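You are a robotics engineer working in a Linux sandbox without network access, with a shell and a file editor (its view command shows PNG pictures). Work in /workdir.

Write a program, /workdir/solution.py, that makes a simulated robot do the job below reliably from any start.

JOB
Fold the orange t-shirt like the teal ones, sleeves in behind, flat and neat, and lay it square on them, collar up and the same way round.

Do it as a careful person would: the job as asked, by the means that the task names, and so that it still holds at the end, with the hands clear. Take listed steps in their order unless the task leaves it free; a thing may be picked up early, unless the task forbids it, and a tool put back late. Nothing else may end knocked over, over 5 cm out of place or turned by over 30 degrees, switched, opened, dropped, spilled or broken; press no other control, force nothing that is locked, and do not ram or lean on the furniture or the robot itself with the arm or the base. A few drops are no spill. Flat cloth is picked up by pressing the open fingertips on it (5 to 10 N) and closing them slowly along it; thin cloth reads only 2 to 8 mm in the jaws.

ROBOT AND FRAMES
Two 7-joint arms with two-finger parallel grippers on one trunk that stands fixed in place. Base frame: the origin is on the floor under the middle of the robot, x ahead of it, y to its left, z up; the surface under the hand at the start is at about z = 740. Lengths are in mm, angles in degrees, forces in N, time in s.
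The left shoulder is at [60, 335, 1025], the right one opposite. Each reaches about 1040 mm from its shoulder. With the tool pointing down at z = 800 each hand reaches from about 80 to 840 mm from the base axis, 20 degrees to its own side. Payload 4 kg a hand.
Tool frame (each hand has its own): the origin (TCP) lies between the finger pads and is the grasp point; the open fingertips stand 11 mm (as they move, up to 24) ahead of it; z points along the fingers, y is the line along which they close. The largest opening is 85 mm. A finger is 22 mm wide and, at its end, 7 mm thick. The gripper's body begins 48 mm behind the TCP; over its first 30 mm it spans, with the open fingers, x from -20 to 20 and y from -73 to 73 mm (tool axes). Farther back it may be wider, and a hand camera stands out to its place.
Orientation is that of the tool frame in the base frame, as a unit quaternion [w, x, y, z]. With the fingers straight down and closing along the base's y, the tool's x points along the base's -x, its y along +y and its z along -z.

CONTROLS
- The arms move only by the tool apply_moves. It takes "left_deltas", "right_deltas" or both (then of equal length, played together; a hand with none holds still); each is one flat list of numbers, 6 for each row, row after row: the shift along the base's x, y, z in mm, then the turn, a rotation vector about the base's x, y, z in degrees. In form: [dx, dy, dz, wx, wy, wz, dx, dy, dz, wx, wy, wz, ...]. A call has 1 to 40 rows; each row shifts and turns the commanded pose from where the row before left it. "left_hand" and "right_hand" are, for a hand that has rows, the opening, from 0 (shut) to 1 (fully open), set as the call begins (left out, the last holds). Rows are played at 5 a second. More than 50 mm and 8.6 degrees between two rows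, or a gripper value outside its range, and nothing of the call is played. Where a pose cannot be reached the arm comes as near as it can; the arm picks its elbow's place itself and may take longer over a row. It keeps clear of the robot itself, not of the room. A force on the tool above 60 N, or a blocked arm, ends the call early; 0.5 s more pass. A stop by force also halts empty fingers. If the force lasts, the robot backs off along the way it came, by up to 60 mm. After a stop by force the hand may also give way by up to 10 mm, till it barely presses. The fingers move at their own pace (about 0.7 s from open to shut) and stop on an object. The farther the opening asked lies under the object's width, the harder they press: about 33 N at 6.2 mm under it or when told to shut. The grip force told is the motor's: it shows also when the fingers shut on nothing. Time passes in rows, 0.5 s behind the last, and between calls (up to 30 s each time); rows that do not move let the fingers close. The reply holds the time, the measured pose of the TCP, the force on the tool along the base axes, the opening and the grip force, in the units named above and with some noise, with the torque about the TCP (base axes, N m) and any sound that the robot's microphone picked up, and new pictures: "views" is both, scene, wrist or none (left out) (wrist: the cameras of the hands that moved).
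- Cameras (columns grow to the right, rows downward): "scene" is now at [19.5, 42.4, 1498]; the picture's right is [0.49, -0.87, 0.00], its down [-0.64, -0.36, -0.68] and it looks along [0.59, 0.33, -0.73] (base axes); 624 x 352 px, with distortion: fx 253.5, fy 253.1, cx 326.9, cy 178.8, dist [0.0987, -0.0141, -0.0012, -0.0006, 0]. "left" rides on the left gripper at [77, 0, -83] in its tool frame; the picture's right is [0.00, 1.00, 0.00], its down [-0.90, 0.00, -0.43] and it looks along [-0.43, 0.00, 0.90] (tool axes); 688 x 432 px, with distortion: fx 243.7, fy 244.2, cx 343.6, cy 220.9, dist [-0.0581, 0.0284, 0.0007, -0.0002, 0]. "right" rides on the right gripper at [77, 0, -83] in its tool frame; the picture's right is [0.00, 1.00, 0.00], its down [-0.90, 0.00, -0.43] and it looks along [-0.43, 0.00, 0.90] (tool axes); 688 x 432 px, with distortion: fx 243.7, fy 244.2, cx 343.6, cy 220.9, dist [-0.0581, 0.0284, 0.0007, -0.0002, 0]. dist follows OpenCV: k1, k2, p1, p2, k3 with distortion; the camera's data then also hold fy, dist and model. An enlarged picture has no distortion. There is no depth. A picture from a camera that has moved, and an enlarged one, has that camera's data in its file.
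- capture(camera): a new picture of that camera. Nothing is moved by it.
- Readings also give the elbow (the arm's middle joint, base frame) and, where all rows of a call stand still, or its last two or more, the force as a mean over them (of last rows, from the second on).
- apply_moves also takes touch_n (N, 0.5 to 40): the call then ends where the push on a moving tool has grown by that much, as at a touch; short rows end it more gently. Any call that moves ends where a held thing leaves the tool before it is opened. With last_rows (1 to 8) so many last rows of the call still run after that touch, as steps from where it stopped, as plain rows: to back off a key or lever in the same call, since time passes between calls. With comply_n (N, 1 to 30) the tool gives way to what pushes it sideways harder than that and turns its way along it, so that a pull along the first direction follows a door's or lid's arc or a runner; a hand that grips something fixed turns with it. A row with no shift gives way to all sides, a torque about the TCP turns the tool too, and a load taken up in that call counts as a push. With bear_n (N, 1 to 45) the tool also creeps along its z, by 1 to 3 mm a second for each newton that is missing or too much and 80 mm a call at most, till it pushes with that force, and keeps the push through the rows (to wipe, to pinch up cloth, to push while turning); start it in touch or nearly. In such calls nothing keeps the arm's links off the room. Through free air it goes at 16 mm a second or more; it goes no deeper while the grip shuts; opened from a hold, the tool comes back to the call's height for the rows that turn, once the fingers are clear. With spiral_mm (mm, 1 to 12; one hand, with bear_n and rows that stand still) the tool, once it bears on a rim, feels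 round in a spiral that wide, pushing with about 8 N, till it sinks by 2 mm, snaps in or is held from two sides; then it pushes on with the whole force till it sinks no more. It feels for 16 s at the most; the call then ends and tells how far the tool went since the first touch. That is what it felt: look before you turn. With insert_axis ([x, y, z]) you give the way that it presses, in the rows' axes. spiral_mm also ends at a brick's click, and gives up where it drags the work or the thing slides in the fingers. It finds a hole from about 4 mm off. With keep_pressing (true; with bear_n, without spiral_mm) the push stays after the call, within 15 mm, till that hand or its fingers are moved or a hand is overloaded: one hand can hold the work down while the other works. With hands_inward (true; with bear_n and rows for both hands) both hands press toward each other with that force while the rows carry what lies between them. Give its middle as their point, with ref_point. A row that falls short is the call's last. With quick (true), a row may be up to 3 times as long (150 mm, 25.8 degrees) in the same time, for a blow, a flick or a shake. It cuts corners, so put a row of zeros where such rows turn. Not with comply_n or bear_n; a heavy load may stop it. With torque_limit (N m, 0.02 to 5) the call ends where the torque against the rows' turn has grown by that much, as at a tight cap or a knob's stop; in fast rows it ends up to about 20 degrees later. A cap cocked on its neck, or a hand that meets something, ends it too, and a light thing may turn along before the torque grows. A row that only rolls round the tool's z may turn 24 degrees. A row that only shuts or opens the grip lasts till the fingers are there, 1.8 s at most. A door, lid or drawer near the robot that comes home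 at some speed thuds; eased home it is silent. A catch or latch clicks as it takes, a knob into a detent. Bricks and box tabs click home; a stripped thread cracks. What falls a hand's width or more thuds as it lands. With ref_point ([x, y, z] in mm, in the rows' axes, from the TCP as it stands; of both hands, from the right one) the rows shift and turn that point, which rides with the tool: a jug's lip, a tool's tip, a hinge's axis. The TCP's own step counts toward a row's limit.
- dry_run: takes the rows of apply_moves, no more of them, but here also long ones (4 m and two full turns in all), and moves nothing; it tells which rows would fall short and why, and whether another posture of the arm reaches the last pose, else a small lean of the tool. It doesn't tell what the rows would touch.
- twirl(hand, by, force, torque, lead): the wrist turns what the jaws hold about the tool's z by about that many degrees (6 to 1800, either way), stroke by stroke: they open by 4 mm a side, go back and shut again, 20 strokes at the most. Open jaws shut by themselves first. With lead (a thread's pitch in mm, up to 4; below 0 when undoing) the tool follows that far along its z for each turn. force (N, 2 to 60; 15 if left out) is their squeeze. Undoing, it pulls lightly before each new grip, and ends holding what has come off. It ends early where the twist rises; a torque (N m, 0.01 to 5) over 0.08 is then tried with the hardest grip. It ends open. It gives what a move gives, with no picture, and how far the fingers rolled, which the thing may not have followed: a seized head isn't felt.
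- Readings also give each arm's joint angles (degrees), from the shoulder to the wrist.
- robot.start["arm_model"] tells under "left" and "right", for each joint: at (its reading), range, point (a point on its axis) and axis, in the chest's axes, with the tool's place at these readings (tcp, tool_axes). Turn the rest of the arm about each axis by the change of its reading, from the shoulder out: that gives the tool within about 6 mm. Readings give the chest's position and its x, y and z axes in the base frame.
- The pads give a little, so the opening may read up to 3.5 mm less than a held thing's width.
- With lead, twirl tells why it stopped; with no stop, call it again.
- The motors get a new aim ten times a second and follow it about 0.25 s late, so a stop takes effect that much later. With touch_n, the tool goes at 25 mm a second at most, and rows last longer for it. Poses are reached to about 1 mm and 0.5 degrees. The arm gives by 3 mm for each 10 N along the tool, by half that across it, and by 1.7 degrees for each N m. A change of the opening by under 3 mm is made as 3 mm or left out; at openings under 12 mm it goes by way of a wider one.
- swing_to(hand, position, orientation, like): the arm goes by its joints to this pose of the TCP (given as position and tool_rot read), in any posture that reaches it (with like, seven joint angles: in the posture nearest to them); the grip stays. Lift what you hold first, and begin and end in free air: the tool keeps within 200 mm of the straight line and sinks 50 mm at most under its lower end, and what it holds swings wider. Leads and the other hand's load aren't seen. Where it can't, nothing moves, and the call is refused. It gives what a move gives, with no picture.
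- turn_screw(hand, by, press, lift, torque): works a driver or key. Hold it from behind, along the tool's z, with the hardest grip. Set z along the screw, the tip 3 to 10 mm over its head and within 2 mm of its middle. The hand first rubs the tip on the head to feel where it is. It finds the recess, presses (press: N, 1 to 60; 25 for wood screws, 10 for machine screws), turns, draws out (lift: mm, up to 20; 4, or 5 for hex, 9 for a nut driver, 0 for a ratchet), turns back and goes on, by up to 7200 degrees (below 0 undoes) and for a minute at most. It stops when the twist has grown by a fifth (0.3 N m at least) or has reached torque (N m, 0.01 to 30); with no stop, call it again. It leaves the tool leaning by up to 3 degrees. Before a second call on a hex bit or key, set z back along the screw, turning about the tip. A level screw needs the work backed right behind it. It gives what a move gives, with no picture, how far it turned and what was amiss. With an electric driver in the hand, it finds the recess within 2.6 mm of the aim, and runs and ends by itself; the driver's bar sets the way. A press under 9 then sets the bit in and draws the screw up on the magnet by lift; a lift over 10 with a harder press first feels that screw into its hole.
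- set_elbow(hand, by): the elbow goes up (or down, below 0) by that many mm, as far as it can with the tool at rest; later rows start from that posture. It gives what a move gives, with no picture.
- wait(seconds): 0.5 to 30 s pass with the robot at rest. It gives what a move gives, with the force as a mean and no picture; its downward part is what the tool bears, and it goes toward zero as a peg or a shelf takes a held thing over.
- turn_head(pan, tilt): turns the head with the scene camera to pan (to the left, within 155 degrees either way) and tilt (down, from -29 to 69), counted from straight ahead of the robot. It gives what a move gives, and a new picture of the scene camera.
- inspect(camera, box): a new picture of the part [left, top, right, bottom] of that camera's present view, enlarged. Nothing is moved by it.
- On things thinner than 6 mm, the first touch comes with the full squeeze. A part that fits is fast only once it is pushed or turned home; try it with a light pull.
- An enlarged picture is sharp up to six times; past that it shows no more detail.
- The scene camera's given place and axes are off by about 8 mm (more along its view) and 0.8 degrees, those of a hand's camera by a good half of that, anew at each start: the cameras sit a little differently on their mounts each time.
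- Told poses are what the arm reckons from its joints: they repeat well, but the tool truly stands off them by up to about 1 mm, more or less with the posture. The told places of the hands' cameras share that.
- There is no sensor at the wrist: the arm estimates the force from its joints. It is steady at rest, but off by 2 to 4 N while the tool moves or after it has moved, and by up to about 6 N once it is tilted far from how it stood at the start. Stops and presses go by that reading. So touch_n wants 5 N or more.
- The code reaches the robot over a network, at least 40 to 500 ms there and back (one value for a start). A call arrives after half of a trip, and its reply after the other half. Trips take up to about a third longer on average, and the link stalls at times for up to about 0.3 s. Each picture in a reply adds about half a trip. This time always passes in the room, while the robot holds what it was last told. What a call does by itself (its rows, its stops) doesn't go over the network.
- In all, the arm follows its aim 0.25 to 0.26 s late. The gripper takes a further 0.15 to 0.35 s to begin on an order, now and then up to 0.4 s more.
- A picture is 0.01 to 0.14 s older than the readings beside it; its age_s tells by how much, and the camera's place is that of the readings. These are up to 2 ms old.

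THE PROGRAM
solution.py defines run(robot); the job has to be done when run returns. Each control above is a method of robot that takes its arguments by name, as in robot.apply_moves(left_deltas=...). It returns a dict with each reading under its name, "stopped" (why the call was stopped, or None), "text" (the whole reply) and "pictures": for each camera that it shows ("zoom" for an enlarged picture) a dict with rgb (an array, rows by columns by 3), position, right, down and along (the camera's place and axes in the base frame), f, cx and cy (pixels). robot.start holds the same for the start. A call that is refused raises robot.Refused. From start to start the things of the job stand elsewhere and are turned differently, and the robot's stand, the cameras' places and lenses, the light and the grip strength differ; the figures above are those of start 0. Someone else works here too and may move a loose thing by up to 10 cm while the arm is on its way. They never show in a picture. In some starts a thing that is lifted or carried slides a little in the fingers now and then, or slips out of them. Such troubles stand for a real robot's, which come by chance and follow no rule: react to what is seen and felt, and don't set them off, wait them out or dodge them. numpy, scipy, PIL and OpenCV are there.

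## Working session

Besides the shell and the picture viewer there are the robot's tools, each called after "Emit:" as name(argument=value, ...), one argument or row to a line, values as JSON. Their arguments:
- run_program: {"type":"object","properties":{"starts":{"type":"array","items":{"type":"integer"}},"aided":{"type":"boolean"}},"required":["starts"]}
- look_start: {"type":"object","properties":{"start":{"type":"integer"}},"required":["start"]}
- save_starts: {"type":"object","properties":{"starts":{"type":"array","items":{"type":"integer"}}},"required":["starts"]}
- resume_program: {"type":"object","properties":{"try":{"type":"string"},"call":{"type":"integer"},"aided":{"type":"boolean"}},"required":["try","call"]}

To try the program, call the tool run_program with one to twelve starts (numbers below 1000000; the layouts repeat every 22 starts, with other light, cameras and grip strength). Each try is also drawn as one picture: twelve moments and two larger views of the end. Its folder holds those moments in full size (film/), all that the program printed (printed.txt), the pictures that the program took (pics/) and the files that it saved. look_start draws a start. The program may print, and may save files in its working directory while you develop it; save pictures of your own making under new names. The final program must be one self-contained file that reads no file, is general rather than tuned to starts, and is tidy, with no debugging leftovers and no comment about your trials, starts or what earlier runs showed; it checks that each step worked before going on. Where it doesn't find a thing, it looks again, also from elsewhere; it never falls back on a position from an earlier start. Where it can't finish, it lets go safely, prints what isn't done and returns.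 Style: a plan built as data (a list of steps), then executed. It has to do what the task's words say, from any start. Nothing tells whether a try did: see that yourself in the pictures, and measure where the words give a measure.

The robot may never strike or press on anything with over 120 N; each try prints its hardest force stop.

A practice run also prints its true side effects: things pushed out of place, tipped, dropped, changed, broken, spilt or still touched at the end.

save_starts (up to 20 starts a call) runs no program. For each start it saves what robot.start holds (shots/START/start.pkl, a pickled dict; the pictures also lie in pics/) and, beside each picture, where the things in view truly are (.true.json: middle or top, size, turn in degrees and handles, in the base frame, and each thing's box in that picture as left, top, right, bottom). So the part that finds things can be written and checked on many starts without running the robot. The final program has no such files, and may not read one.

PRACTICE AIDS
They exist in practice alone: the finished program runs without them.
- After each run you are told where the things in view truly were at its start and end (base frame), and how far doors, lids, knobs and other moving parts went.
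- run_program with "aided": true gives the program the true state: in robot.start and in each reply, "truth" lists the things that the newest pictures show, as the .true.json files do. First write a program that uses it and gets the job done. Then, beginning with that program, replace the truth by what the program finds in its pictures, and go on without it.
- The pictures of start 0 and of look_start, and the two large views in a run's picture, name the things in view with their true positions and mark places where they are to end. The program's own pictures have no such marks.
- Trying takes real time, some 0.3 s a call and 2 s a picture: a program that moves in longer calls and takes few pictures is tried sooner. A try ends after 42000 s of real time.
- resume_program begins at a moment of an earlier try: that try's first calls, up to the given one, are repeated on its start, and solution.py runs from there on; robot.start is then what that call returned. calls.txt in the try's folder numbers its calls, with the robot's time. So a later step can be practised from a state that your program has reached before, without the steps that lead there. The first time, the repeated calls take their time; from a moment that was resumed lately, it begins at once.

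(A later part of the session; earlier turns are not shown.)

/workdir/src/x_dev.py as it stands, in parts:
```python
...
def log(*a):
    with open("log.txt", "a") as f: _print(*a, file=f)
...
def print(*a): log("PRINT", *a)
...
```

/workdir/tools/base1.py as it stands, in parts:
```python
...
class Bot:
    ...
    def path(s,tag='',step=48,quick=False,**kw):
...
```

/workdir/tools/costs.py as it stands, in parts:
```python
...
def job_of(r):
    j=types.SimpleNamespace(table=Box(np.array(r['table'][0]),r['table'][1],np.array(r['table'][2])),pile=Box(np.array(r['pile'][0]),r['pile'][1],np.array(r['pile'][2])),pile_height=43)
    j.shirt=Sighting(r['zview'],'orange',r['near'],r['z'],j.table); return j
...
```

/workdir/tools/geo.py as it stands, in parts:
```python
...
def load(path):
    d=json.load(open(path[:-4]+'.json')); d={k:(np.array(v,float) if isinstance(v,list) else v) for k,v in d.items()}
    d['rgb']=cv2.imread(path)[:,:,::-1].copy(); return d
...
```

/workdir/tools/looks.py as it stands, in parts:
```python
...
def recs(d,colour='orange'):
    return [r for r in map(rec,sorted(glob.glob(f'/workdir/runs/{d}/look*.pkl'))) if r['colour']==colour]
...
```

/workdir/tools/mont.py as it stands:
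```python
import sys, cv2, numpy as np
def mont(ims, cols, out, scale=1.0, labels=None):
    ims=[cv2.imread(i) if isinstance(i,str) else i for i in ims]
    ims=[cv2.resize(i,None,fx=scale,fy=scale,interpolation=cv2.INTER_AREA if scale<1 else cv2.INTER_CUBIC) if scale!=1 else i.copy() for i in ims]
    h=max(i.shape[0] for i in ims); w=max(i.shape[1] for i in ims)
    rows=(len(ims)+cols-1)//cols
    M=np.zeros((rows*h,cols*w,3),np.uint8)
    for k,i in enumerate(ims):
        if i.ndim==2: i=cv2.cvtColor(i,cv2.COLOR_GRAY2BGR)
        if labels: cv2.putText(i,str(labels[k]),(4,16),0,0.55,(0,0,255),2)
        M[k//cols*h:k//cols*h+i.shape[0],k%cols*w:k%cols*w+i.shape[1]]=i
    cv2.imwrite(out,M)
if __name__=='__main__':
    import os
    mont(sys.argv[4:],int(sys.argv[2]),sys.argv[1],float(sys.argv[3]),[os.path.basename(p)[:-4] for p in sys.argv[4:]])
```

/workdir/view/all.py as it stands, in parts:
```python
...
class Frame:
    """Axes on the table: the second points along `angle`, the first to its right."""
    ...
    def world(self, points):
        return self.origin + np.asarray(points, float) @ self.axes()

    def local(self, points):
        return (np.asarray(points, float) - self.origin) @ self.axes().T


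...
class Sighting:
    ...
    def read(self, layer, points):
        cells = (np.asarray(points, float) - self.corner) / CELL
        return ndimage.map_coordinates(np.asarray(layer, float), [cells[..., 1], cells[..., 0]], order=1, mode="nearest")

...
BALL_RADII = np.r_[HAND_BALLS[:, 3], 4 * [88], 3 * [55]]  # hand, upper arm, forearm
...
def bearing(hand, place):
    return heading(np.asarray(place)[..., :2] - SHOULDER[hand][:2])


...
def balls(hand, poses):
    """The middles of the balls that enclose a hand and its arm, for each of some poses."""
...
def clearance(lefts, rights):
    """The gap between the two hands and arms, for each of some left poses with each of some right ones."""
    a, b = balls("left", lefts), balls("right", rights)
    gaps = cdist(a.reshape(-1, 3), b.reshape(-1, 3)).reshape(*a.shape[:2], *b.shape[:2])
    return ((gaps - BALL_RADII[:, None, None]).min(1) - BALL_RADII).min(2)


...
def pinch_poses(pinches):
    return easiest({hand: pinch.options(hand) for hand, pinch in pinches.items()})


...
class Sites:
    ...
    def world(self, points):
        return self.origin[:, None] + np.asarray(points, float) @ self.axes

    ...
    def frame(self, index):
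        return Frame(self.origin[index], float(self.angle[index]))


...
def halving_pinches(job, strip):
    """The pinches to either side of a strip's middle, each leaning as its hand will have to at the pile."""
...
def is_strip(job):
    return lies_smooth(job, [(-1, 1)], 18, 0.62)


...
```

```bash
cd /workdir; grep -l set_elbow runs/*/calls.txt | head; grep -h -B1 -A1 set_elbow runs/*/log.txt runs/*/printed.txt 2>/dev/null | head -20 | cut -c1-300; python3 - <<'E'
import pickle,glob
s=pickle.load(open(glob.glob('/workdir/shots/*/start.pkl')[0],'rb'))
for k,v in s['arm_model']['right'].items(): print(k,v)
E
```

```text
runs/009_start1/calls.txt
runs/009_start4/calls.txt
runs/009_start6/calls.txt
#10 [32s t=15.1] mv10 r:[395,-286,140,147,0,0] F[-3,0,0] w85.1 j3=-102 
#11 [39s t=18.8] set_elbow r:[395,-286,140,147,0,0] F[-1,2,2] w85.1 j3=-25 
#12 [59s t=20.7] mv4 r:[395,-285,3,147,0,0] F[-2,2,3] w34.6 j3=-12 
--
#10 [30s t=13.4] mv11 l:[410,67,140,-178,0,0] F[0,1,-1] w85.1 j3=83 
#11 [33s t=15.4] set_elbow l:[410,67,141,-177,0,0] F[2,1,0] w85.1 j3=116  left hand out of rea: row 1
#12 [41s t=16.8] mv4 l:[410,67,3,-177,0,0] F[0,0,-1] w33.9 j3=113 
--
#47 [1226s t=105.3] mv11 l:[590,80,70,-148,0,0] F[0,1,0] w84.7 j3=-66 r:[345,239,70,-72,0,0] F[-1,0,0] w85.1 j3=25 
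#48 [1230s t=108.2] set_elbow l:[590,80,71,-148,0,0] F[0,1,-2] w84.7 j3=-16 
#49 [1241s t=110.1] mv3 l:[590,81,3,-148,0,0] F[2,0,0] w34.3 j3=-16 r:[345,238,3,-72,0,0] F[-1,1,3] w34.3 j3=24 
at [12.56, 23.31, 52.51, 78.97, -18.34, 86.47, -141.25]
range [[-175.0, 175.0], [-126.0, 126.0], [-175.0, 175.0], [2.0, 145.0], [-175.0, 175.0], [-117.0, 117.0], [-175.0, 175.0]]
point [[60.0, -330.0, -128.4], [61.2, -335.2, 0.0], [143.8, -323.4, 193.2], [228.7, -300.5, 384.4], [394.7, -425.8, 369.8], [477.3, -491.8, 363.3], [477.6, -491.8, 195.9]]
axis [[0.0, 0.0, 1.0], [-0.2174, 0.9761, 0.0], [-0.3862, -0.086, -0.9184], [0.5789, 0.7525, -0.314], [-0.7787, 0.6244, 0.0607], [0.6256, 0.7801, 0.0001], [-0.0008, 0.0005, 1.0]]
slides [False, False, False, False, False, False, False]
tcp [477.7, -491.9, 53.8]
tool_axes [[-1.0, -0.0005, -0.0008], [-0.0005, 1.0, -0.0005], [0.0008, -0.0005, -1.0]]
```

```bash
cd /workdir && for d in runs/020_start*; do echo $d; sed -n '/== fold_onto_pile/,$p' $d/log.txt | grep -A4 -m1 "mv1 bear_n" | grep "^#" | cut -d']' -f2- | sed 's/F\[[^]]*\]//g' | cut -c1-150; done
```

```text
runs/020_start22
 mv1 bear_n l:[686,351,4,5,-7,0]  w7.6 j3=-30 e-72 r:[620,333,10,15,35,10]  w6.0 j3=-5 e-13 
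 mv10 l:[683,353,273,5,-1,0]  w6.8 j3=-32 e-50 r:[608,329,277,16,36,20]  w5.6 j3=-11 e-22 
 mv21 l:[751,24,295,104,20,-8]  w6.4 j3=-15 e-25 r:[785,-46,299,115,12,44]  w5.2 j3=-68 e-84 
 mv17 l:[577,-57,121,104,14,-2]  w6.4 j3=-12 e-36 r:[613,-124,126,116,-3,38]  w5.2 j3=-67 e-190 stopped in row 15 (right hand): the arm was blocked (u
runs/020_start23
 mv1 bear_n l:[362,-86,10,15,31,8]  w6.0 j3=4 e7 r:[421,-69,7,15,-16,-4]  w7.2 j3=0 e-5 
 mv10 l:[357,-85,280,15,31,3]  w6.0 j3=-3 e-11 r:[420,-70,280,15,-15,2]  w7.2 j3=-2 e-7 
 mv21 l:[512,-494,296,-81,16,-52]  w5.5 j3=-39 e-60 r:[521,-559,289,-81,-2,16]  w6.8 j3=25 e47 
 mv16 l:[280,-529,61,-82,8,-38]  w5.5 j3=-24 e-59 r:[290,-594,57,-82,18,18]  w6.8 j3=22 e61 
runs/020_start24
 mv1 bear_n l:[431,77,6,-45,6,-6]  w6.4 j3=0 e-4 r:[482,29,10,-45,-25,26]  w6.8 j3=-14 e-50 
 mv10 l:[428,79,278,-45,6,-6]  w6.4 j3=2 e-1 r:[483,20,281,-45,-25,25]  w6.4 j3=-14 e-33 
 mv13 l:[512,-303,294,-68,16,-20]  w6.0 j3=-1 e-6 r:[541,-375,296,-68,-12,32]  w6.4 j3=-6 e-15 
 mv16 l:[295,-389,60,-69,8,-14]  w6.0 j3=-0 e-6 r:[324,-461,63,-69,6,41]  w6.4 j3=-6 e-25 
runs/020_start26
 mv1 bear_n l:[458,198,5,123,5,-7]  w6.9 j3=-5 e-22 r:[507,149,6,-46,-8,9]  w7.6 j3=-0 e-5 
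 mv10 l:[455,198,278,124,4,-6]  w6.9 j3=-0 e-2 r:[502,146,276,-46,-4,11]  w7.1 j3=2 e-2 
 mv17 l:[592,-249,294,70,16,-24]  w6.4 j3=-11 e-22 r:[582,-317,291,-99,2,12]  w6.9 j3=16 e29 
 mv16 l:[363,-210,59,70,17,-17]  w6.0 j3=4 e9 r:[352,-279,56,-99,4,4]  w7.1 j3=9 e15 
runs/020_start31
 mv1 bear_n l:[456,-6,6,0,16,0]  w6.0 j3=14 e40 r:[526,-1,9,0,-28,0]  w7.2 j3=2 e-1 
 mv10 l:[452,-1,278,0,28,0]  w6.0 j3=22 e30 r:[526,-5,276,0,-16,8]  w6.8 j3=1 e-2 
 mv25 l:[736,-447,299,-116,40,-60]  w5.6 j3=-25 e-28 r:[703,-514,294,-116,16,24]  w6.4 j3=15 e19 
 mv17 l:[526,-344,58,-116,11,-23]  w5.6 j3=-13 e-31 r:[493,-412,61,-116,20,24]  w6.4 j3=8 e19 
runs/020_start35
 mv1 bear_n l:[428,200,5,-45,3,-3]  w4.5 j3=12 e34 r:[479,150,9,-45,-22,23]  w7.2 j3=-20 e-58 
 mv10 l:[425,202,278,-45,8,-9]  w3.9 j3=24 e10 r:[481,143,278,-45,-23,22]  w6.3 j3=-20 e-34 
 mv17 l:[514,-206,291,-91,8,-12]  w3.9 j3=13 e16 r:[513,-284,295,-90,0,32]  w6.0 j3=-12 e-25 
 mv16 l:[280,-201,57,-91,16,-4]  w3.9 j3=23 e65 r:[279,-281,62,-91,0,40]  w6.0 j3=-12 e-45 
runs/020_start41
 mv1 bear_n l:[511,159,6,-50,8,-10]  w6.8 j3=1 e-3 r:[553,120,8,-44,-23,23]  w6.4 j3=20 e35 
 mv10 l:[507,162,279,-50,8,-15]  w6.4 j3=5 e6 r:[555,113,277,-45,-16,28]  w6.4 j3=21 e27 
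 mv17 l:[682,-259,291,-79,23,-32]  w6.0 j3=-0 e-4 r:[701,-322,292,-73,4,32]  w6.0 j3=24 e34 
 mv16 l:[460,-326,58,-79,22,-12]  w6.0 j3=16 e36 r:[477,-389,59,-73,10,37]  w6.0 j3=24 e76 
runs/020_start43
 mv1 bear_n l:[489,47,8,-30,11,-6]  w6.9 j3=-0 e-5 r:[550,15,9,-30,-28,16]  w6.9 j3=4 e5 
 mv10 l:[482,50,277,-30,16,-6]  w6.3 j3=-1 e-5 r:[550,8,277,-30,-20,20]  w6.3 j3=3 e2 
 mv17 l:[631,-357,297,-77,28,-36]  w5.9 j3=-11 e-22 r:[647,-431,296,-77,0,28]  w5.9 j3=10 e12 
 mv16 l:[402,-408,63,-78,24,-12]  w5.9 j3=4 e1 r:[420,-483,63,-78,12,36]  w5.9 j3=9 e27 
runs/020_start55
 mv1 bear_n r:[546,-209,2,48,0,0]  w4.3 j3=-12 e-43 
 mv36 l:[380,349,300,3,0,0]  w85.1 j3=9 e2 r:[405,-731,5,-15,0,0]  w4.3 j3=11 e31 
 mv1 r:[404,-730,4,-15,0,0]  w26.4 j3=11 e32 
 mv2 r:[404,-731,83,-15,0,0]  w26.4 j3=13 e31 
 mv9 l:[380,350,300,2,0,0]  w85.1 j3=9 e2 r:[268,-423,506,-22,12,-5]  w85.1 j3=5 e-17 
runs/020_start64
 mv1 bear_n l:[359,-256,7,-15,20,-5]  w7.9 j3=6 e14 r:[426,-270,7,-15,-19,5]  w7.2 j3=-5 e-21 
 mv10 l:[354,-251,276,-15,25,-17]  w7.2 j3=7 e11 r:[425,-273,281,-14,-19,5]  w6.8 j3=-7 e-15 
 mv17 l:[460,127,293,-92,-1,-20]  w6.8 j3=-9 e-15 r:[457,52,292,-92,1,21]  w6.8 j3=2 e1 
 mv16 l:[693,118,59,-92,-12,-24]  w7.2 j3=-7 e-15 r:[691,45,57,-92,-4,20]  w6.8 j3=3 e1 
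runs/020_start69
 mv1 bear_n l:[641,-118,10,1,37,0]  w6.8 j3=0 e-5 r:[712,-116,5,0,-4,0]  w6.8 j3=-3 e-10 
 mv10 l:[629,-116,278,0,47,0]  w6.5 j3=-2 e-8 r:[708,-118,275,1,7,8]  w6.5 j3=-5 e-12 
 mv19 l:[703,-478,300,-66,40,-61]  w5.9 j3=-43 e-41 r:[735,-550,291,-65,16,4]  w6.5 j3=4 e2 
 mv17 l:[490,-575,64,-66,36,-48]  w6.5 j3=-9 e-15 r:[523,-646,56,-66,17,12]  w6.5 j3=-5 e-20 
runs/020_start77
```

```bash
cd /workdir && python3 - <<'E'
import json,glob,re
for n in range(22):
    seen={}
    for f in glob.glob(f'/workdir/shots/{n}/**/*.true.json',recursive=True):
        d=json.load(open(f))
        d=d if isinstance(d,list) else d.get('things',d)
        for t in d:
            if 'shirt' not in t['name']: seen[t['name']]={k:v for k,v in t.items() if k not in('name','box')}
    tb=''
    for f in sorted(glob.glob('/workdir/runs/0[12]*/log.txt'))[::-1]:
        if int(f.split('start')[1].split('/')[0])%22==n:
            m=[l for l in open(f) if l.startswith('PILE')]
            if m: tb=re.sub(r'Box|origin=array|size=array|angle=|[()]','',m[0]).strip(); tb=re.sub(r'(\.\d)\d+',r'\1',tb); break
    print(n,tb,seen)
E
```

```text
0 PILE [650.9, 348.5], 89.8, [ 700.2, 1201.4] [635.6, -75.4], 24.8, [186.7, 228.8] 45.0 {}
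1 PILE [ 547.8, -247.1], 89.9, [ 696.9, 1195.1] [ 371.8, -547.6], 8.4, [187.7, 231.1] 41.0 {}
2 PILE [549. , -48.9], 89.8, [ 698.5, 1197.7] [ 390. , -395.1], 21.8, [187.4, 228.9] 44.0 {}
3 PILE [ 651.1, -350.3], 89.9, [ 699.9, 1200. ] [ 613.9, -637.7], 22.5, [188.8, 229.6] 42.0 {}
4 PILE [548.,  50.], 0.0, [1198.6,  698.7] [ 442.1, -259.5], -9.6, [188.1, 229.6] 43.0 {}
5 PILE [653.1, -51.1], 90.0, [ 704. , 1203.4] [ 566.5, -445.5], 26.5, [183.3, 222.4] 46.0 {}
6 PILE [ 600.2, -100. ], 90.0, [ 697.9, 1195.6] [ 538.5, -399.8], -5.4, [181.4, 221.2] 42.0 {}
7 PILE [599.9, -99.5], 0.0, [1200. ,  698.7] [ 572.6, -485.8], 1.9, [179.5, 220.8] 45.0 {}
8 PILE [699.7,  -1. ], 0.0, [1199.4,  698.9] [ 565.9, -392.4], 29.1, [181.7, 221.9] 42.0 {}
9 PILE [ 701.9, -100.6], 0.0, [1202.7,  702.2] [ 610.4, -425.4], -28.3, [189.1, 228.9] 43.0 {}
10 PILE [646.6, -50.4], -0.0, [1197.8,  698.1] [ 453.2, -375.8], 9.0, [181.2, 222.2] 42.0 {}
11 PILE [ 549.4, -401.9], 90.0, [ 700.9, 1201.6] [570.3, -16.9], -155.2, [187.9, 226.4] 44.0 {}
12 PILE [601.8,  -1. ], 0.0, [1199.5,  699.8] [ 505.3, -421.1], 6.8, [182.3, 222.6] 42.0 {}
13 PILE [548.2,  50.1], 89.9, [ 699.1, 1197.9] [ 367. , -245.4], 0.0, [187. , 229.7] 43.0 {}
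14 PILE [ 550.1, -249.9], 89.9, [ 697.4, 1196.7] [ 398.8, -553.1], 10.6, [180.7, 223.6] 40.0 {}
15 PILE [550.8,  51.4], 0.0, [1199.2,  698.4] [ 523.5, -215.6], 6.0, [181.5, 224.3] 42.0 {}
16 PILE [ 651.4, -352.6], 90.0, [ 701.5, 1203.8] [ 500.5, -737.4], 8.6, [181.6, 223. ] 44.0 {}
17 PILE [550. , -49.4], 89.9, [ 699.5, 1200.9] [ 398.1, -462. ], 7.2, [180.5, 222.3] 44.0 {}
18 PILE [699.4, -98.8], -0.1, [1197.3,  700. ] [ 544.4, -360.7], -17.9, [181.8, 221.3] 44.0 {}
19 PILE [600.1,  -0.3], 90.0, [ 697.6, 1196.4] [ 551.4, -332.2], 14.7, [190. , 230.5] 40.0 {}
20 PILE [ 548.7, -299.7], 0.0, [1201.2,  700.3] [607.3,  84.2], 177.9, [188.8, 226.9] 43.0 {}
21 PILE [651. , -49.7], -0.0, [1200. ,  701.6] [ 495.5, -427.6], 11.8, [187.9, 229.3] 45.0 {}
```

View /workdir/runs/020_start22/film.png

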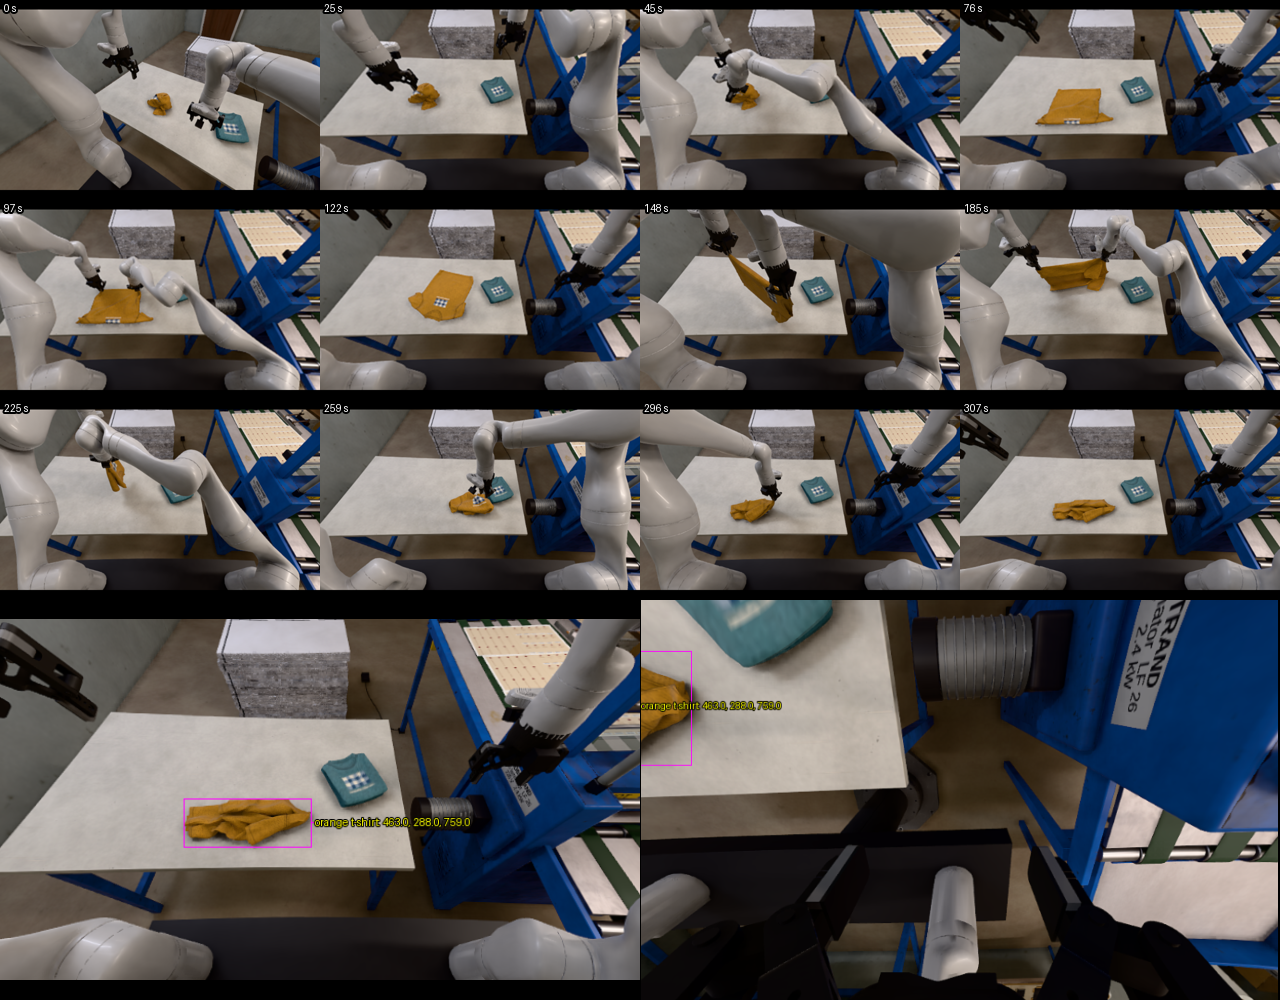

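```bash
cd /workdir && cat > tools/grips.py <<'E'
"""halving poses on recorded strips"""
exec(open('/workdir/tools/costs.py').read().split("if __name__=='__main__'")[0])
for d in sorted((os.path.basename(p) for a in sys.argv[1:] for p in glob.glob(f'/workdir/runs/{a}*')),key=lambda d:int(d.split('start')[1])%22):
    rs=[r for r in recs(d) if r['step']=='fold_second_side']
    if not rs: continue
    j=job_of(rs[0]); 
    if not is_strip(j): continue
    fold=j.frame.world((0,j.frame.local(j.shirt.outline)[:,1].max()-229)); strip=Frame(fold,j.frame.angle)
    print(d,int(d.split('start')[1])%22,fold.round(),round(strip.angle))
    for g in (40,46,52):
        S.HALF_GRIP=g; po,c=pinch_poses(S.halving_pinches(j,strip))
        print('   ',g,'%.1f'%c,[np.r_[strip.local(p[:2])[0],p[3]-bearing(h,p),p[4:]].round().astype(int).tolist() for h,p in po.items()],clearance([po['left']],[po['right']]).round())
E
python3 tools/grips.py 020 019_start33 019_start42
```

```text
020_start22 0 [646. 340.] -74
    40 8.5 [[-39, 4, -4, 0], [34, -35, 39, 11]] [[29.]]
    46 7.8 [[-45, 3, -4, 0], [40, -35, 35, 10]] [[32.]]
    52 7.6 [[-51, 3, -4, 0], [46, -30, 30, 11]] [[32.]]
020_start23 1 [389. -76.] 105
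    40 0.6 [[-34, 69, 31, 8], [36, -22, -12, -3]] [[27.]]
    46 0.3 [[-40, 70, 31, 8], [44, -21, -8, -2]] [[31.]]
    52 0.2 [[-46, 71, 31, 8], [51, -21, -4, -1]] [[34.]]
020_start24 2 [457.  48.] 45
    40 3.4 [[-38, -10, 6, -6], [34, -86, -25, 26]] [[22.]]
    46 2.5 [[-44, -10, 6, -6], [40, -85, -22, 23]] [[26.]]
    52 1.9 [[-50, -11, 6, -6], [46, -85, -20, 20]] [[29.]]
020_start69 3 [ 668. -119.] 90
    40 0.8 [[-34, 39, 36, 0], [39, -18, -4, 0]] [[21.]]
    46 0.2 [[-40, 39, 36, 0], [45, -18, -4, 0]] [[32.]]
    52 0.2 [[-46, 39, 36, 0], [52, -18, 0, 0]] [[36.]]
020_start26 4 [481. 171.] 44
    40 5.5 [[-38, 142, 4, -7], [36, -93, -8, 9]] [[25.]]
    46 3.6 [[-45, -27, 3, -3], [40, -93, -22, 23]] [[18.]]
    52 2.7 [[-51, -28, 3, -3], [46, -92, -19, 20]] [[22.]]
020_start31 9 [491.  -3.] 90
    40 2.5 [[-35, 41, 16, 0], [34, -35, -28, 0]] [[22.]]
    46 1.9 [[-41, 41, 16, 0], [40, -35, -24, 0]] [[25.]]
    52 1.4 [[-47, 41, 16, 0], [46, -35, -20, 0]] [[28.]]
020_start77 11 [ 484. -418.] -89
    40 15.2 [[34, 43, 49, -18], [-42, 11, 8, 0]] [[11.]]
    46 1014.7 [[40, 43, 38, -14], [-48, 11, 8, 0]] [[3.]]
    52 1005.5 [[46, 54, 24, -4], [-51, 11, -4, 0]] [[10.]]
020_start55 11 [ 482. -417.] -87
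    40 1015.8 [[34, 45, 42, -14], [-42, 13, 8, 0]] [[1.]]
    46 1017.0 [[40, 45, 42, -14], [-48, 13, 8, 0]] [[-3.]]
    52 1017.2 [[46, 46, 38, -12], [-54, 13, 8, 0]] [[-6.]]
019_start33 11 [ 487. -419.] -87
    40 1015.1 [[34, 44, 42, -14], [-42, 13, 8, 0]] [[4.]]
    46 1016.2 [[40, 44, 42, -14], [-48, 12, 8, 0]] [[-0.]]
    52 1005.5 [[46, 55, 24, -3], [-51, 12, -4, 0]] [[10.]]
020_start35 13 [456. 171.] 45
    40 9.2 [[-39, 139, 2, -3], [35, -94, -11, 11]] [[22.]]
    46 3.5 [[-45, -25, 3, -3], [40, -93, -23, 23]] [[18.]]
    52 2.6 [[-51, -25, 3, -3], [46, -93, -20, 20]] [[22.]]
020_start41 19 [536. 138.] 45
    40 3.6 [[-36, -29, 8, -9], [34, -87, -23, 23]] [[20.]]
    46 2.7 [[-44, -24, 6, -6], [40, -86, -23, 23]] [[26.]]
    52 2.1 [[-50, -25, 6, -6], [46, -86, -20, 20]] [[29.]]
020_start64 20 [ 392. -259.] -105
    40 3.5 [[34, 48, 23, -6], [-35, -25, -15, 4]] [[15.]]
    46 2.9 [[40, 49, 19, -5], [-41, -25, -15, 4]] [[17.]]
    52 2.3 [[46, 49, 19, -5], [-48, -24, -12, 3]] [[21.]]
019_start42 20 [ 417. -257.] -119
    40 2.9 [[34, 31, 21, -12], [-34, -38, -17, 10]] [[23.]]
    46 2.4 [[40, 32, 21, -12], [-41, -37, -14, 8]] [[27.]]
    52 2.0 [[46, 32, 17, -10], [-47, -37, -14, 8]] [[29.]]
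020_start43 21 [520.  28.] 60
    40 2.9 [[-36, 4, 10, -6], [34, -65, -28, 16]] [[22.]]
    46 2.3 [[-42, 4, 10, -6], [40, -64, -24, 14]] [[26.]]
    52 1.6 [[-48, 4, 10, -6], [46, -64, -21, 12]] [[29.]]
```

```bash
cd /workdir && cat > /tmp/m.py <<'E'
exec(open('/workdir/tools/costs.py').read().split("if __name__=='__main__'")[0])
r=[r for r in recs('020_start55') if r['step']=='fold_second_side'][0]; j=job_of(r)
S.HALF_GRIP=41
st=Frame(np.array([482.,-417]),-87); po,c=pinch_poses(S.halving_pinches(j,st)); print(po)
a,b=balls('left',[po['left']])[0],balls('right',[po['right']])[0]
g=cdist(a,b)-BALL_RADII[:,None]-BALL_RADII
for k in np.argsort(g,None)[:6]:
    i,l=np.unravel_index(k,g.shape); print(i,l,g[i,l].round(),a[i].round(),b[l].round(),BALL_RADII[i],BALL_RADII[l])
for ang in (-75,-90,-105,-120,-135):
    print(ang)
    for y in (-360,-390,-420,-450):
        print('  ',y,' '.join('%7.1f'%pinch_poses(S.halving_pinches(j,Frame(np.array([x,y*1.]),ang)))[1] for x in range(380,640,25)))
E
python3 /tmp/m.py; python3 tools/costs.py 020_start55 020_start77 019_start33 017_start11; grep -h "^site" runs/017_start11/log.txt runs/019_start33/log.txt
```

```text
{'left': array([ 446.8, -421. ,  747.6,  -18.3,   41.8,  -13.8]), 'right': array([ 525.3, -414.7,  741.5,    3. ,    8. ,    0.4])}
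19 14 1.0 [ 204. -254. 1028.] [ 127. -348. 1105.] 55.0 88.0
6 4 10.0 [ 426. -390.  886.] [ 507. -416.  875.] 27.0 48.0
12 14 16.0 [ 227. -348.  988.] [ 127. -348. 1105.] 50.0 88.0
6 10 16.0 [ 426. -390.  886.] [ 498. -416.  940.] 27.0 50.0
5 4 21.0 [ 440. -347.  886.] [ 507. -416.  875.] 27.0 48.0
19 13 22.0 [ 204. -254. 1028.] [  60. -335. 1025.] 55.0 88.0
-75
   -360  1027.8  1024.9  1023.0  1017.9  1015.9  1014.5    14.1    13.5  1004.0  1004.0  1003.8
   -390  2009.1  2008.6  2008.4  2008.0  2006.2  2005.7  1005.0  1004.4  1004.1  1004.0  1004.0
   -420  2010.9  2009.1  2008.5  2008.4  2007.2  2005.7  1005.5  1004.4  1004.4  1004.3  1004.1
   -450  2010.9  2009.8  2008.8  2008.4  2007.8  2006.0  1005.5  1004.6  1004.5  1004.4  1004.3
-90
   -360    79.1    75.9    73.2    12.0     8.1     6.1     5.3     5.6     5.5     6.9     7.7
   -390  1019.1  1016.9    76.5    73.7    11.4     8.3     8.1     7.9     9.1     9.9    12.3
   -420  1031.3  1023.4  1020.3  1016.0    21.5    11.8    10.6    12.3    13.1  1003.9  1003.8
   -450  2010.8  2009.0  2008.4  1020.7  1017.4    15.2  1004.9  1004.3  1004.1  1004.1  1004.1
-105
   -360    58.1     9.0     6.3     3.9     3.1     3.0     3.0     2.8     3.1     3.1     3.6
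   -390    59.6    12.3     8.3     5.4     3.8     3.1     3.3     3.6     4.1     4.7     5.5
   -420  1014.8    59.5    11.4     7.9     5.4     4.9     4.8     4.8     5.5     6.3     9.1
   -450  1019.8  1014.8    12.5     9.7     7.3     6.6     6.9     7.7     7.7    12.3  1003.4
-120
   -360     4.1     3.1     2.6     2.5     2.5     2.5     2.5     2.5     2.5     2.5     2.7
   -390     5.8     3.8     3.0     2.6     2.5     2.5     2.5     2.5     2.7     3.1     3.6
   -420     8.3     5.5     3.7     2.9     2.8     2.7     2.7     3.1     3.6     3.6     4.3
   -450    11.0     6.9     3.9     3.3     3.2     3.6     3.6     4.1     4.7     5.0     5.5
-135
   -360     2.5     2.5     2.5     2.5     2.5     2.5     2.5     2.5     2.5     2.6     2.6
   -390     2.5     2.5     2.5     2.5     2.5     2.5     2.5     2.5     2.6     2.8     3.1
   -420     3.0     2.5     2.5     2.5     2.5     2.5     2.5     2.7     2.7     3.1     3.6
   -450     3.5     2.6     2.5     2.5     2.5     2.7     2.7     3.1     3.6     3.6     4.3
020_start55 Frame(origin=array([ 722.9, -357. ]), angle=-179.14604363915396)
  1 left [ 410. -418.] 0.0 total 35.9 tight 0.0 rough 12.0 pinch 7.9 exact 13.6 track 2.4 [array([-11.,  43.,  -9.]), array([ 1., -8., -0.])]
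  1 right [ 594. -272.] -120.0 total 121.0 tight 0.0 rough 49.3 pinch 1.4 exact 27.5 track 42.8 [array([  1., -12.,  -0.]), array([ 1., 20.,  0.])]
020_start77 Frame(origin=array([ 724.2, -359.6]), angle=-178.8395428765389)
  1 left [ 410. -418.] 0.0 total 35.6 tight 0.0 rough 11.8 pinch 7.8 exact 13.6 track 2.4 [array([-11.,  43.,  -8.]), array([ 1., -8., -0.])]
  1 right [ 595. -273.] -120.0 total 122.4 tight 0.0 rough 50.0 pinch 1.4 exact 27.5 track 43.4 [array([  1., -12.,  -0.]), array([ 1., 20.,  0.])]
019_start33 Frame(origin=array([ 725.5, -363.6]), angle=-178.74220743244172)
  1 left [ 410. -418.] 0.0 total 36.9 tight 0.0 rough 12.0 pinch 8.9 exact 13.6 track 2.4 [array([-17.,  38., -12.]), array([ 1., -8., -0.])]
  1 right [ 595. -243.] -120.0 total 117.6 tight 0.6 rough 46.1 pinch 1.3 exact 24.7 track 45.0 [array([  1., -12.,  -0.]), array([ 1., 16.,  0.])]
017_start11 Frame(origin=array([ 724. , -364.6]), angle=-179.63686690922736)
  1 left [ 410. -418.] 0.0 total 35.9 tight 0.0 rough 12.0 pinch 7.9 exact 13.6 track 2.4 [array([-12.,  43.,  -9.]), array([ 0., -8., -0.])]
  1 right [ 594. -273.] -120.0 total 121.3 tight 0.0 rough 49.4 pinch 1.3 exact 27.5 track 43.1 [array([  0., -12.,  -0.]), array([ 0., 16.,  0.])]
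site [ 275. -390.] 0.0 90.0 7.7
site [ 707. -360.] -180.0 90.0 23.7
site [ 590. -450.] 165.0 75.0 1081.6
site [ 428. -536.] 60.0 150.0 1123.5
site [ 394. -388.] -15.0 75.0 29.2
site [ 595. -249.] -120.0 150.0 118.5
site [ 635. -390.] -180.0 90.0 5.1
site [ 707. -360.] -180.0 90.0 24.5
site [ 590. -451.] 165.0 75.0 1082.1
site [ 427. -535.] 60.0 150.0 1121.0
site [ 393. -392.] -15.0 75.0 30.5
site [ 591. -246.] -120.0 150.0 124.7
site [ 275. -390.] 0.0 90.0 8.3
site [ 275. -390.] 0.0 90.0 3.4
site [ 707. -360.] -180.0 90.0 24.2
site [ 645. -448.] 165.0 75.0 1056.3
site [ 429. -541.] 60.0 150.0 1107.8
site [ 411. -416.] 0.0 90.0 37.6
site [ 596. -244.] -120.0 150.0 116.9
site [ 635. -390.] -180.0 90.0 3.8
site [ 429. -652.] 60.0 150.0 20.6
```

```bash
cd /workdir && ls runs/020_start43/film; ls runs/020_start43/pics | tail -14 | tr '\n' ' '; ls runs/020_start31/pics | tail -24 | tr '\n' ' '; ls tools; cat tools/geo.py | head -30; sed -n '/^class View/,/def colours/p' src/b_vision.py
```

```text
00_0s.png
01_14s.png
02_35s.png
03_52s.png
04_71s.png
05_94s.png
06_109s.png
07_141s.png
08_166s.png
09_194s.png
10_225s.png
11_258s.png
113_left.json 113_left.png 113_right.json 113_right.png 114_left.json 114_left.png 114_right.json 114_right.png 114_scene.json 114_scene.png 119_right.json 119_right.png 120_zoom.json 120_zoom.png 123_left.json 123_left.png 123_right.json 123_right.png 128_left.json 128_left.png 128_right.json 128_right.png 128_scene.json 128_scene.png 129_left.json 129_left.png 129_right.json 129_right.png 130_left.json 130_left.png 130_right.json 130_right.png 130_scene.json 130_scene.png 136_right.json 136_right.png 137_zoom.json 137_zoom.png base0.py
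base1.py
build.sh
costs.py
costs.sh
ends.py
fits.py
g_steps_012.py
geo.py
grips.py
hang.py
ik.py
looks.py
mock.py
mockall.sh
mont.py
off.py
rows.py
state.py
strips.py
sub.py
todo.sh
y_exp_012.py
y_exp_013.py
y_exp_014.py
import numpy as np, cv2, json, pickle, sys
sys.path.insert(0,'/workdir/tools')
from mont import mont
def load(path):
    d=json.load(open(path[:-4]+'.json')); d={k:(np.array(v,float) if isinstance(v,list) else v) for k,v in d.items()}
    d['rgb']=cv2.imread(path)[:,:,::-1].copy(); return d
def project(pic,P):
    d=np.asarray(P,float)-pic['position']; z=d@pic['along']; zz=np.maximum(z,1e-3)
    x=d@pic['right']/zz; y=d@pic['down']/zz; r2=x*x+y*y
    ok=(z>1)&(r2<3.2)
    if 'dist' in pic:
        k1,k2,p1,p2,k3=pic['dist']; g=1+k1*r2+k2*r2*r2
        x,y=x*g+2*p1*x*y+p2*(r2+2*x*x), y*g+p1*(r2+2*y*y)+2*p2*x*y
    u=pic['f']*x+pic['cx']; v=pic.get('fy',pic['f'])*y+pic['cy']
    return np.where(ok,u,-1e3),np.where(ok,v,-1e3)
def ortho(pic,z=740,res=4,x=(0,1100),y=(-1100,1100)):
    X,Y=np.meshgrid(np.arange(x[1],x[0],-res),np.arange(y[1],y[0],-res),indexing='ij')
    u,v=project(pic,np.stack([X,Y,np.full(X.shape,z)],-1))
    return cv2.remap(pic['rgb'],u.astype('f4'),v.astype('f4'),cv2.INTER_LINEAR)[:,:,::-1].copy()
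class View:
    """A picture with its camera's place, corrected for how the camera sits on its mount."""

    def __init__(self, camera, picture, mount):
        self.camera, self.picture = camera, picture
        self.rgb = np.ascontiguousarray(picture["rgb"], np.uint8)
        self.focal = np.array([picture["f"], picture.get("fy", picture["f"])], float)
        self.centre = np.array([picture["cx"], picture["cy"]], float)
        self.dist = np.array(picture.get("dist", np.zeros(5)), float)
        self.mount(mount)

    def mount(self, offset):
        told = np.array([self.picture[k] for k in ("right", "down", "along")], float)
        self.position = np.array(self.picture["position"], float) + offset[:3] @ told
        self.axes = Rotation.from_rotvec(offset[3:], degrees=True).as_matrix() @ told

    def distort(self, flat):
        k1, k2, p1, p2, k3 = self.dist
        x, y = flat[..., 0], flat[..., 1]
        r2 = np.minimum(x * x + y * y, 4.0)
        gain = 1 + r2 * (k1 + r2 * (k2 + r2 * k3))
        return np.stack([x * gain + 2 * p1 * x * y + p2 * (r2 + 2 * x * x),
                         y * gain + 2 * p2 * x * y + p1 * (r2 + 2 * y * y)], -1)

    def project(self, xy, z):
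        seen = (np.asarray(xy) - self.position[:2]) @ self.axes[:, :2].T
        seen = seen + (np.asarray(z)[..., None] - self.position[2]) * self.axes[:, 2]
        flat = np.clip(seen[..., :2] / np.maximum(seen[..., 2:], 1e-3), -5, 5)
        return self.distort(flat) * self.focal + self.centre

    def bearings(self, pixels):
        """Sight lines through pixels, in the camera's axes."""
        aim = (np.asarray(pixels, float) - self.centre) / self.focal
        flat = aim.copy()
        for _ in range(8):
            flat += aim - self.distort(flat)
        return np.concatenate([flat, np.ones_like(flat[..., :1])], -1)

    def meet(self, bearings, z):
        rays = bearings @ self.axes
        return self.position[:2] + rays[..., :2] * (z - self.position[2]) / np.minimum(rays[..., 2:], -0.02)

    def locate(self, pixels, z):
        return self.meet(self.bearings(pixels), z)

    def sample(self, image, xy, z):
        """An image of this view's size, read at a grid of places at height z."""
        pixels = np.float32(self.project(xy, z))
        return cv2.remap(np.float32(image), pixels[..., 0], pixels[..., 1], cv2.INTER_LINEAR)

    def clear(self):
        """The pixels that the camera's own open fingers don't hide."""
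        rows, columns = np.indices(self.rgb.shape[:2])
        if self.camera == "scene":
            return rows >= 0
        x, y = np.abs(columns - self.centre[0]) / self.focal[0], (rows - self.centre[1]) / self.focal[1]
        bright = self.rgb.max(2)
        dark = morph(bright < 0.3 * np.percentile(bright, 95), cv2.MORPH_OPEN, self.focal[0] / 80)
        return ~(morph(dark & (y > 0.12) & (x < 0.45 + 1.6 * y), cv2.MORPH_DILATE, self.focal[0] / 22) | (y > 0.6))

    def colours(self):
```

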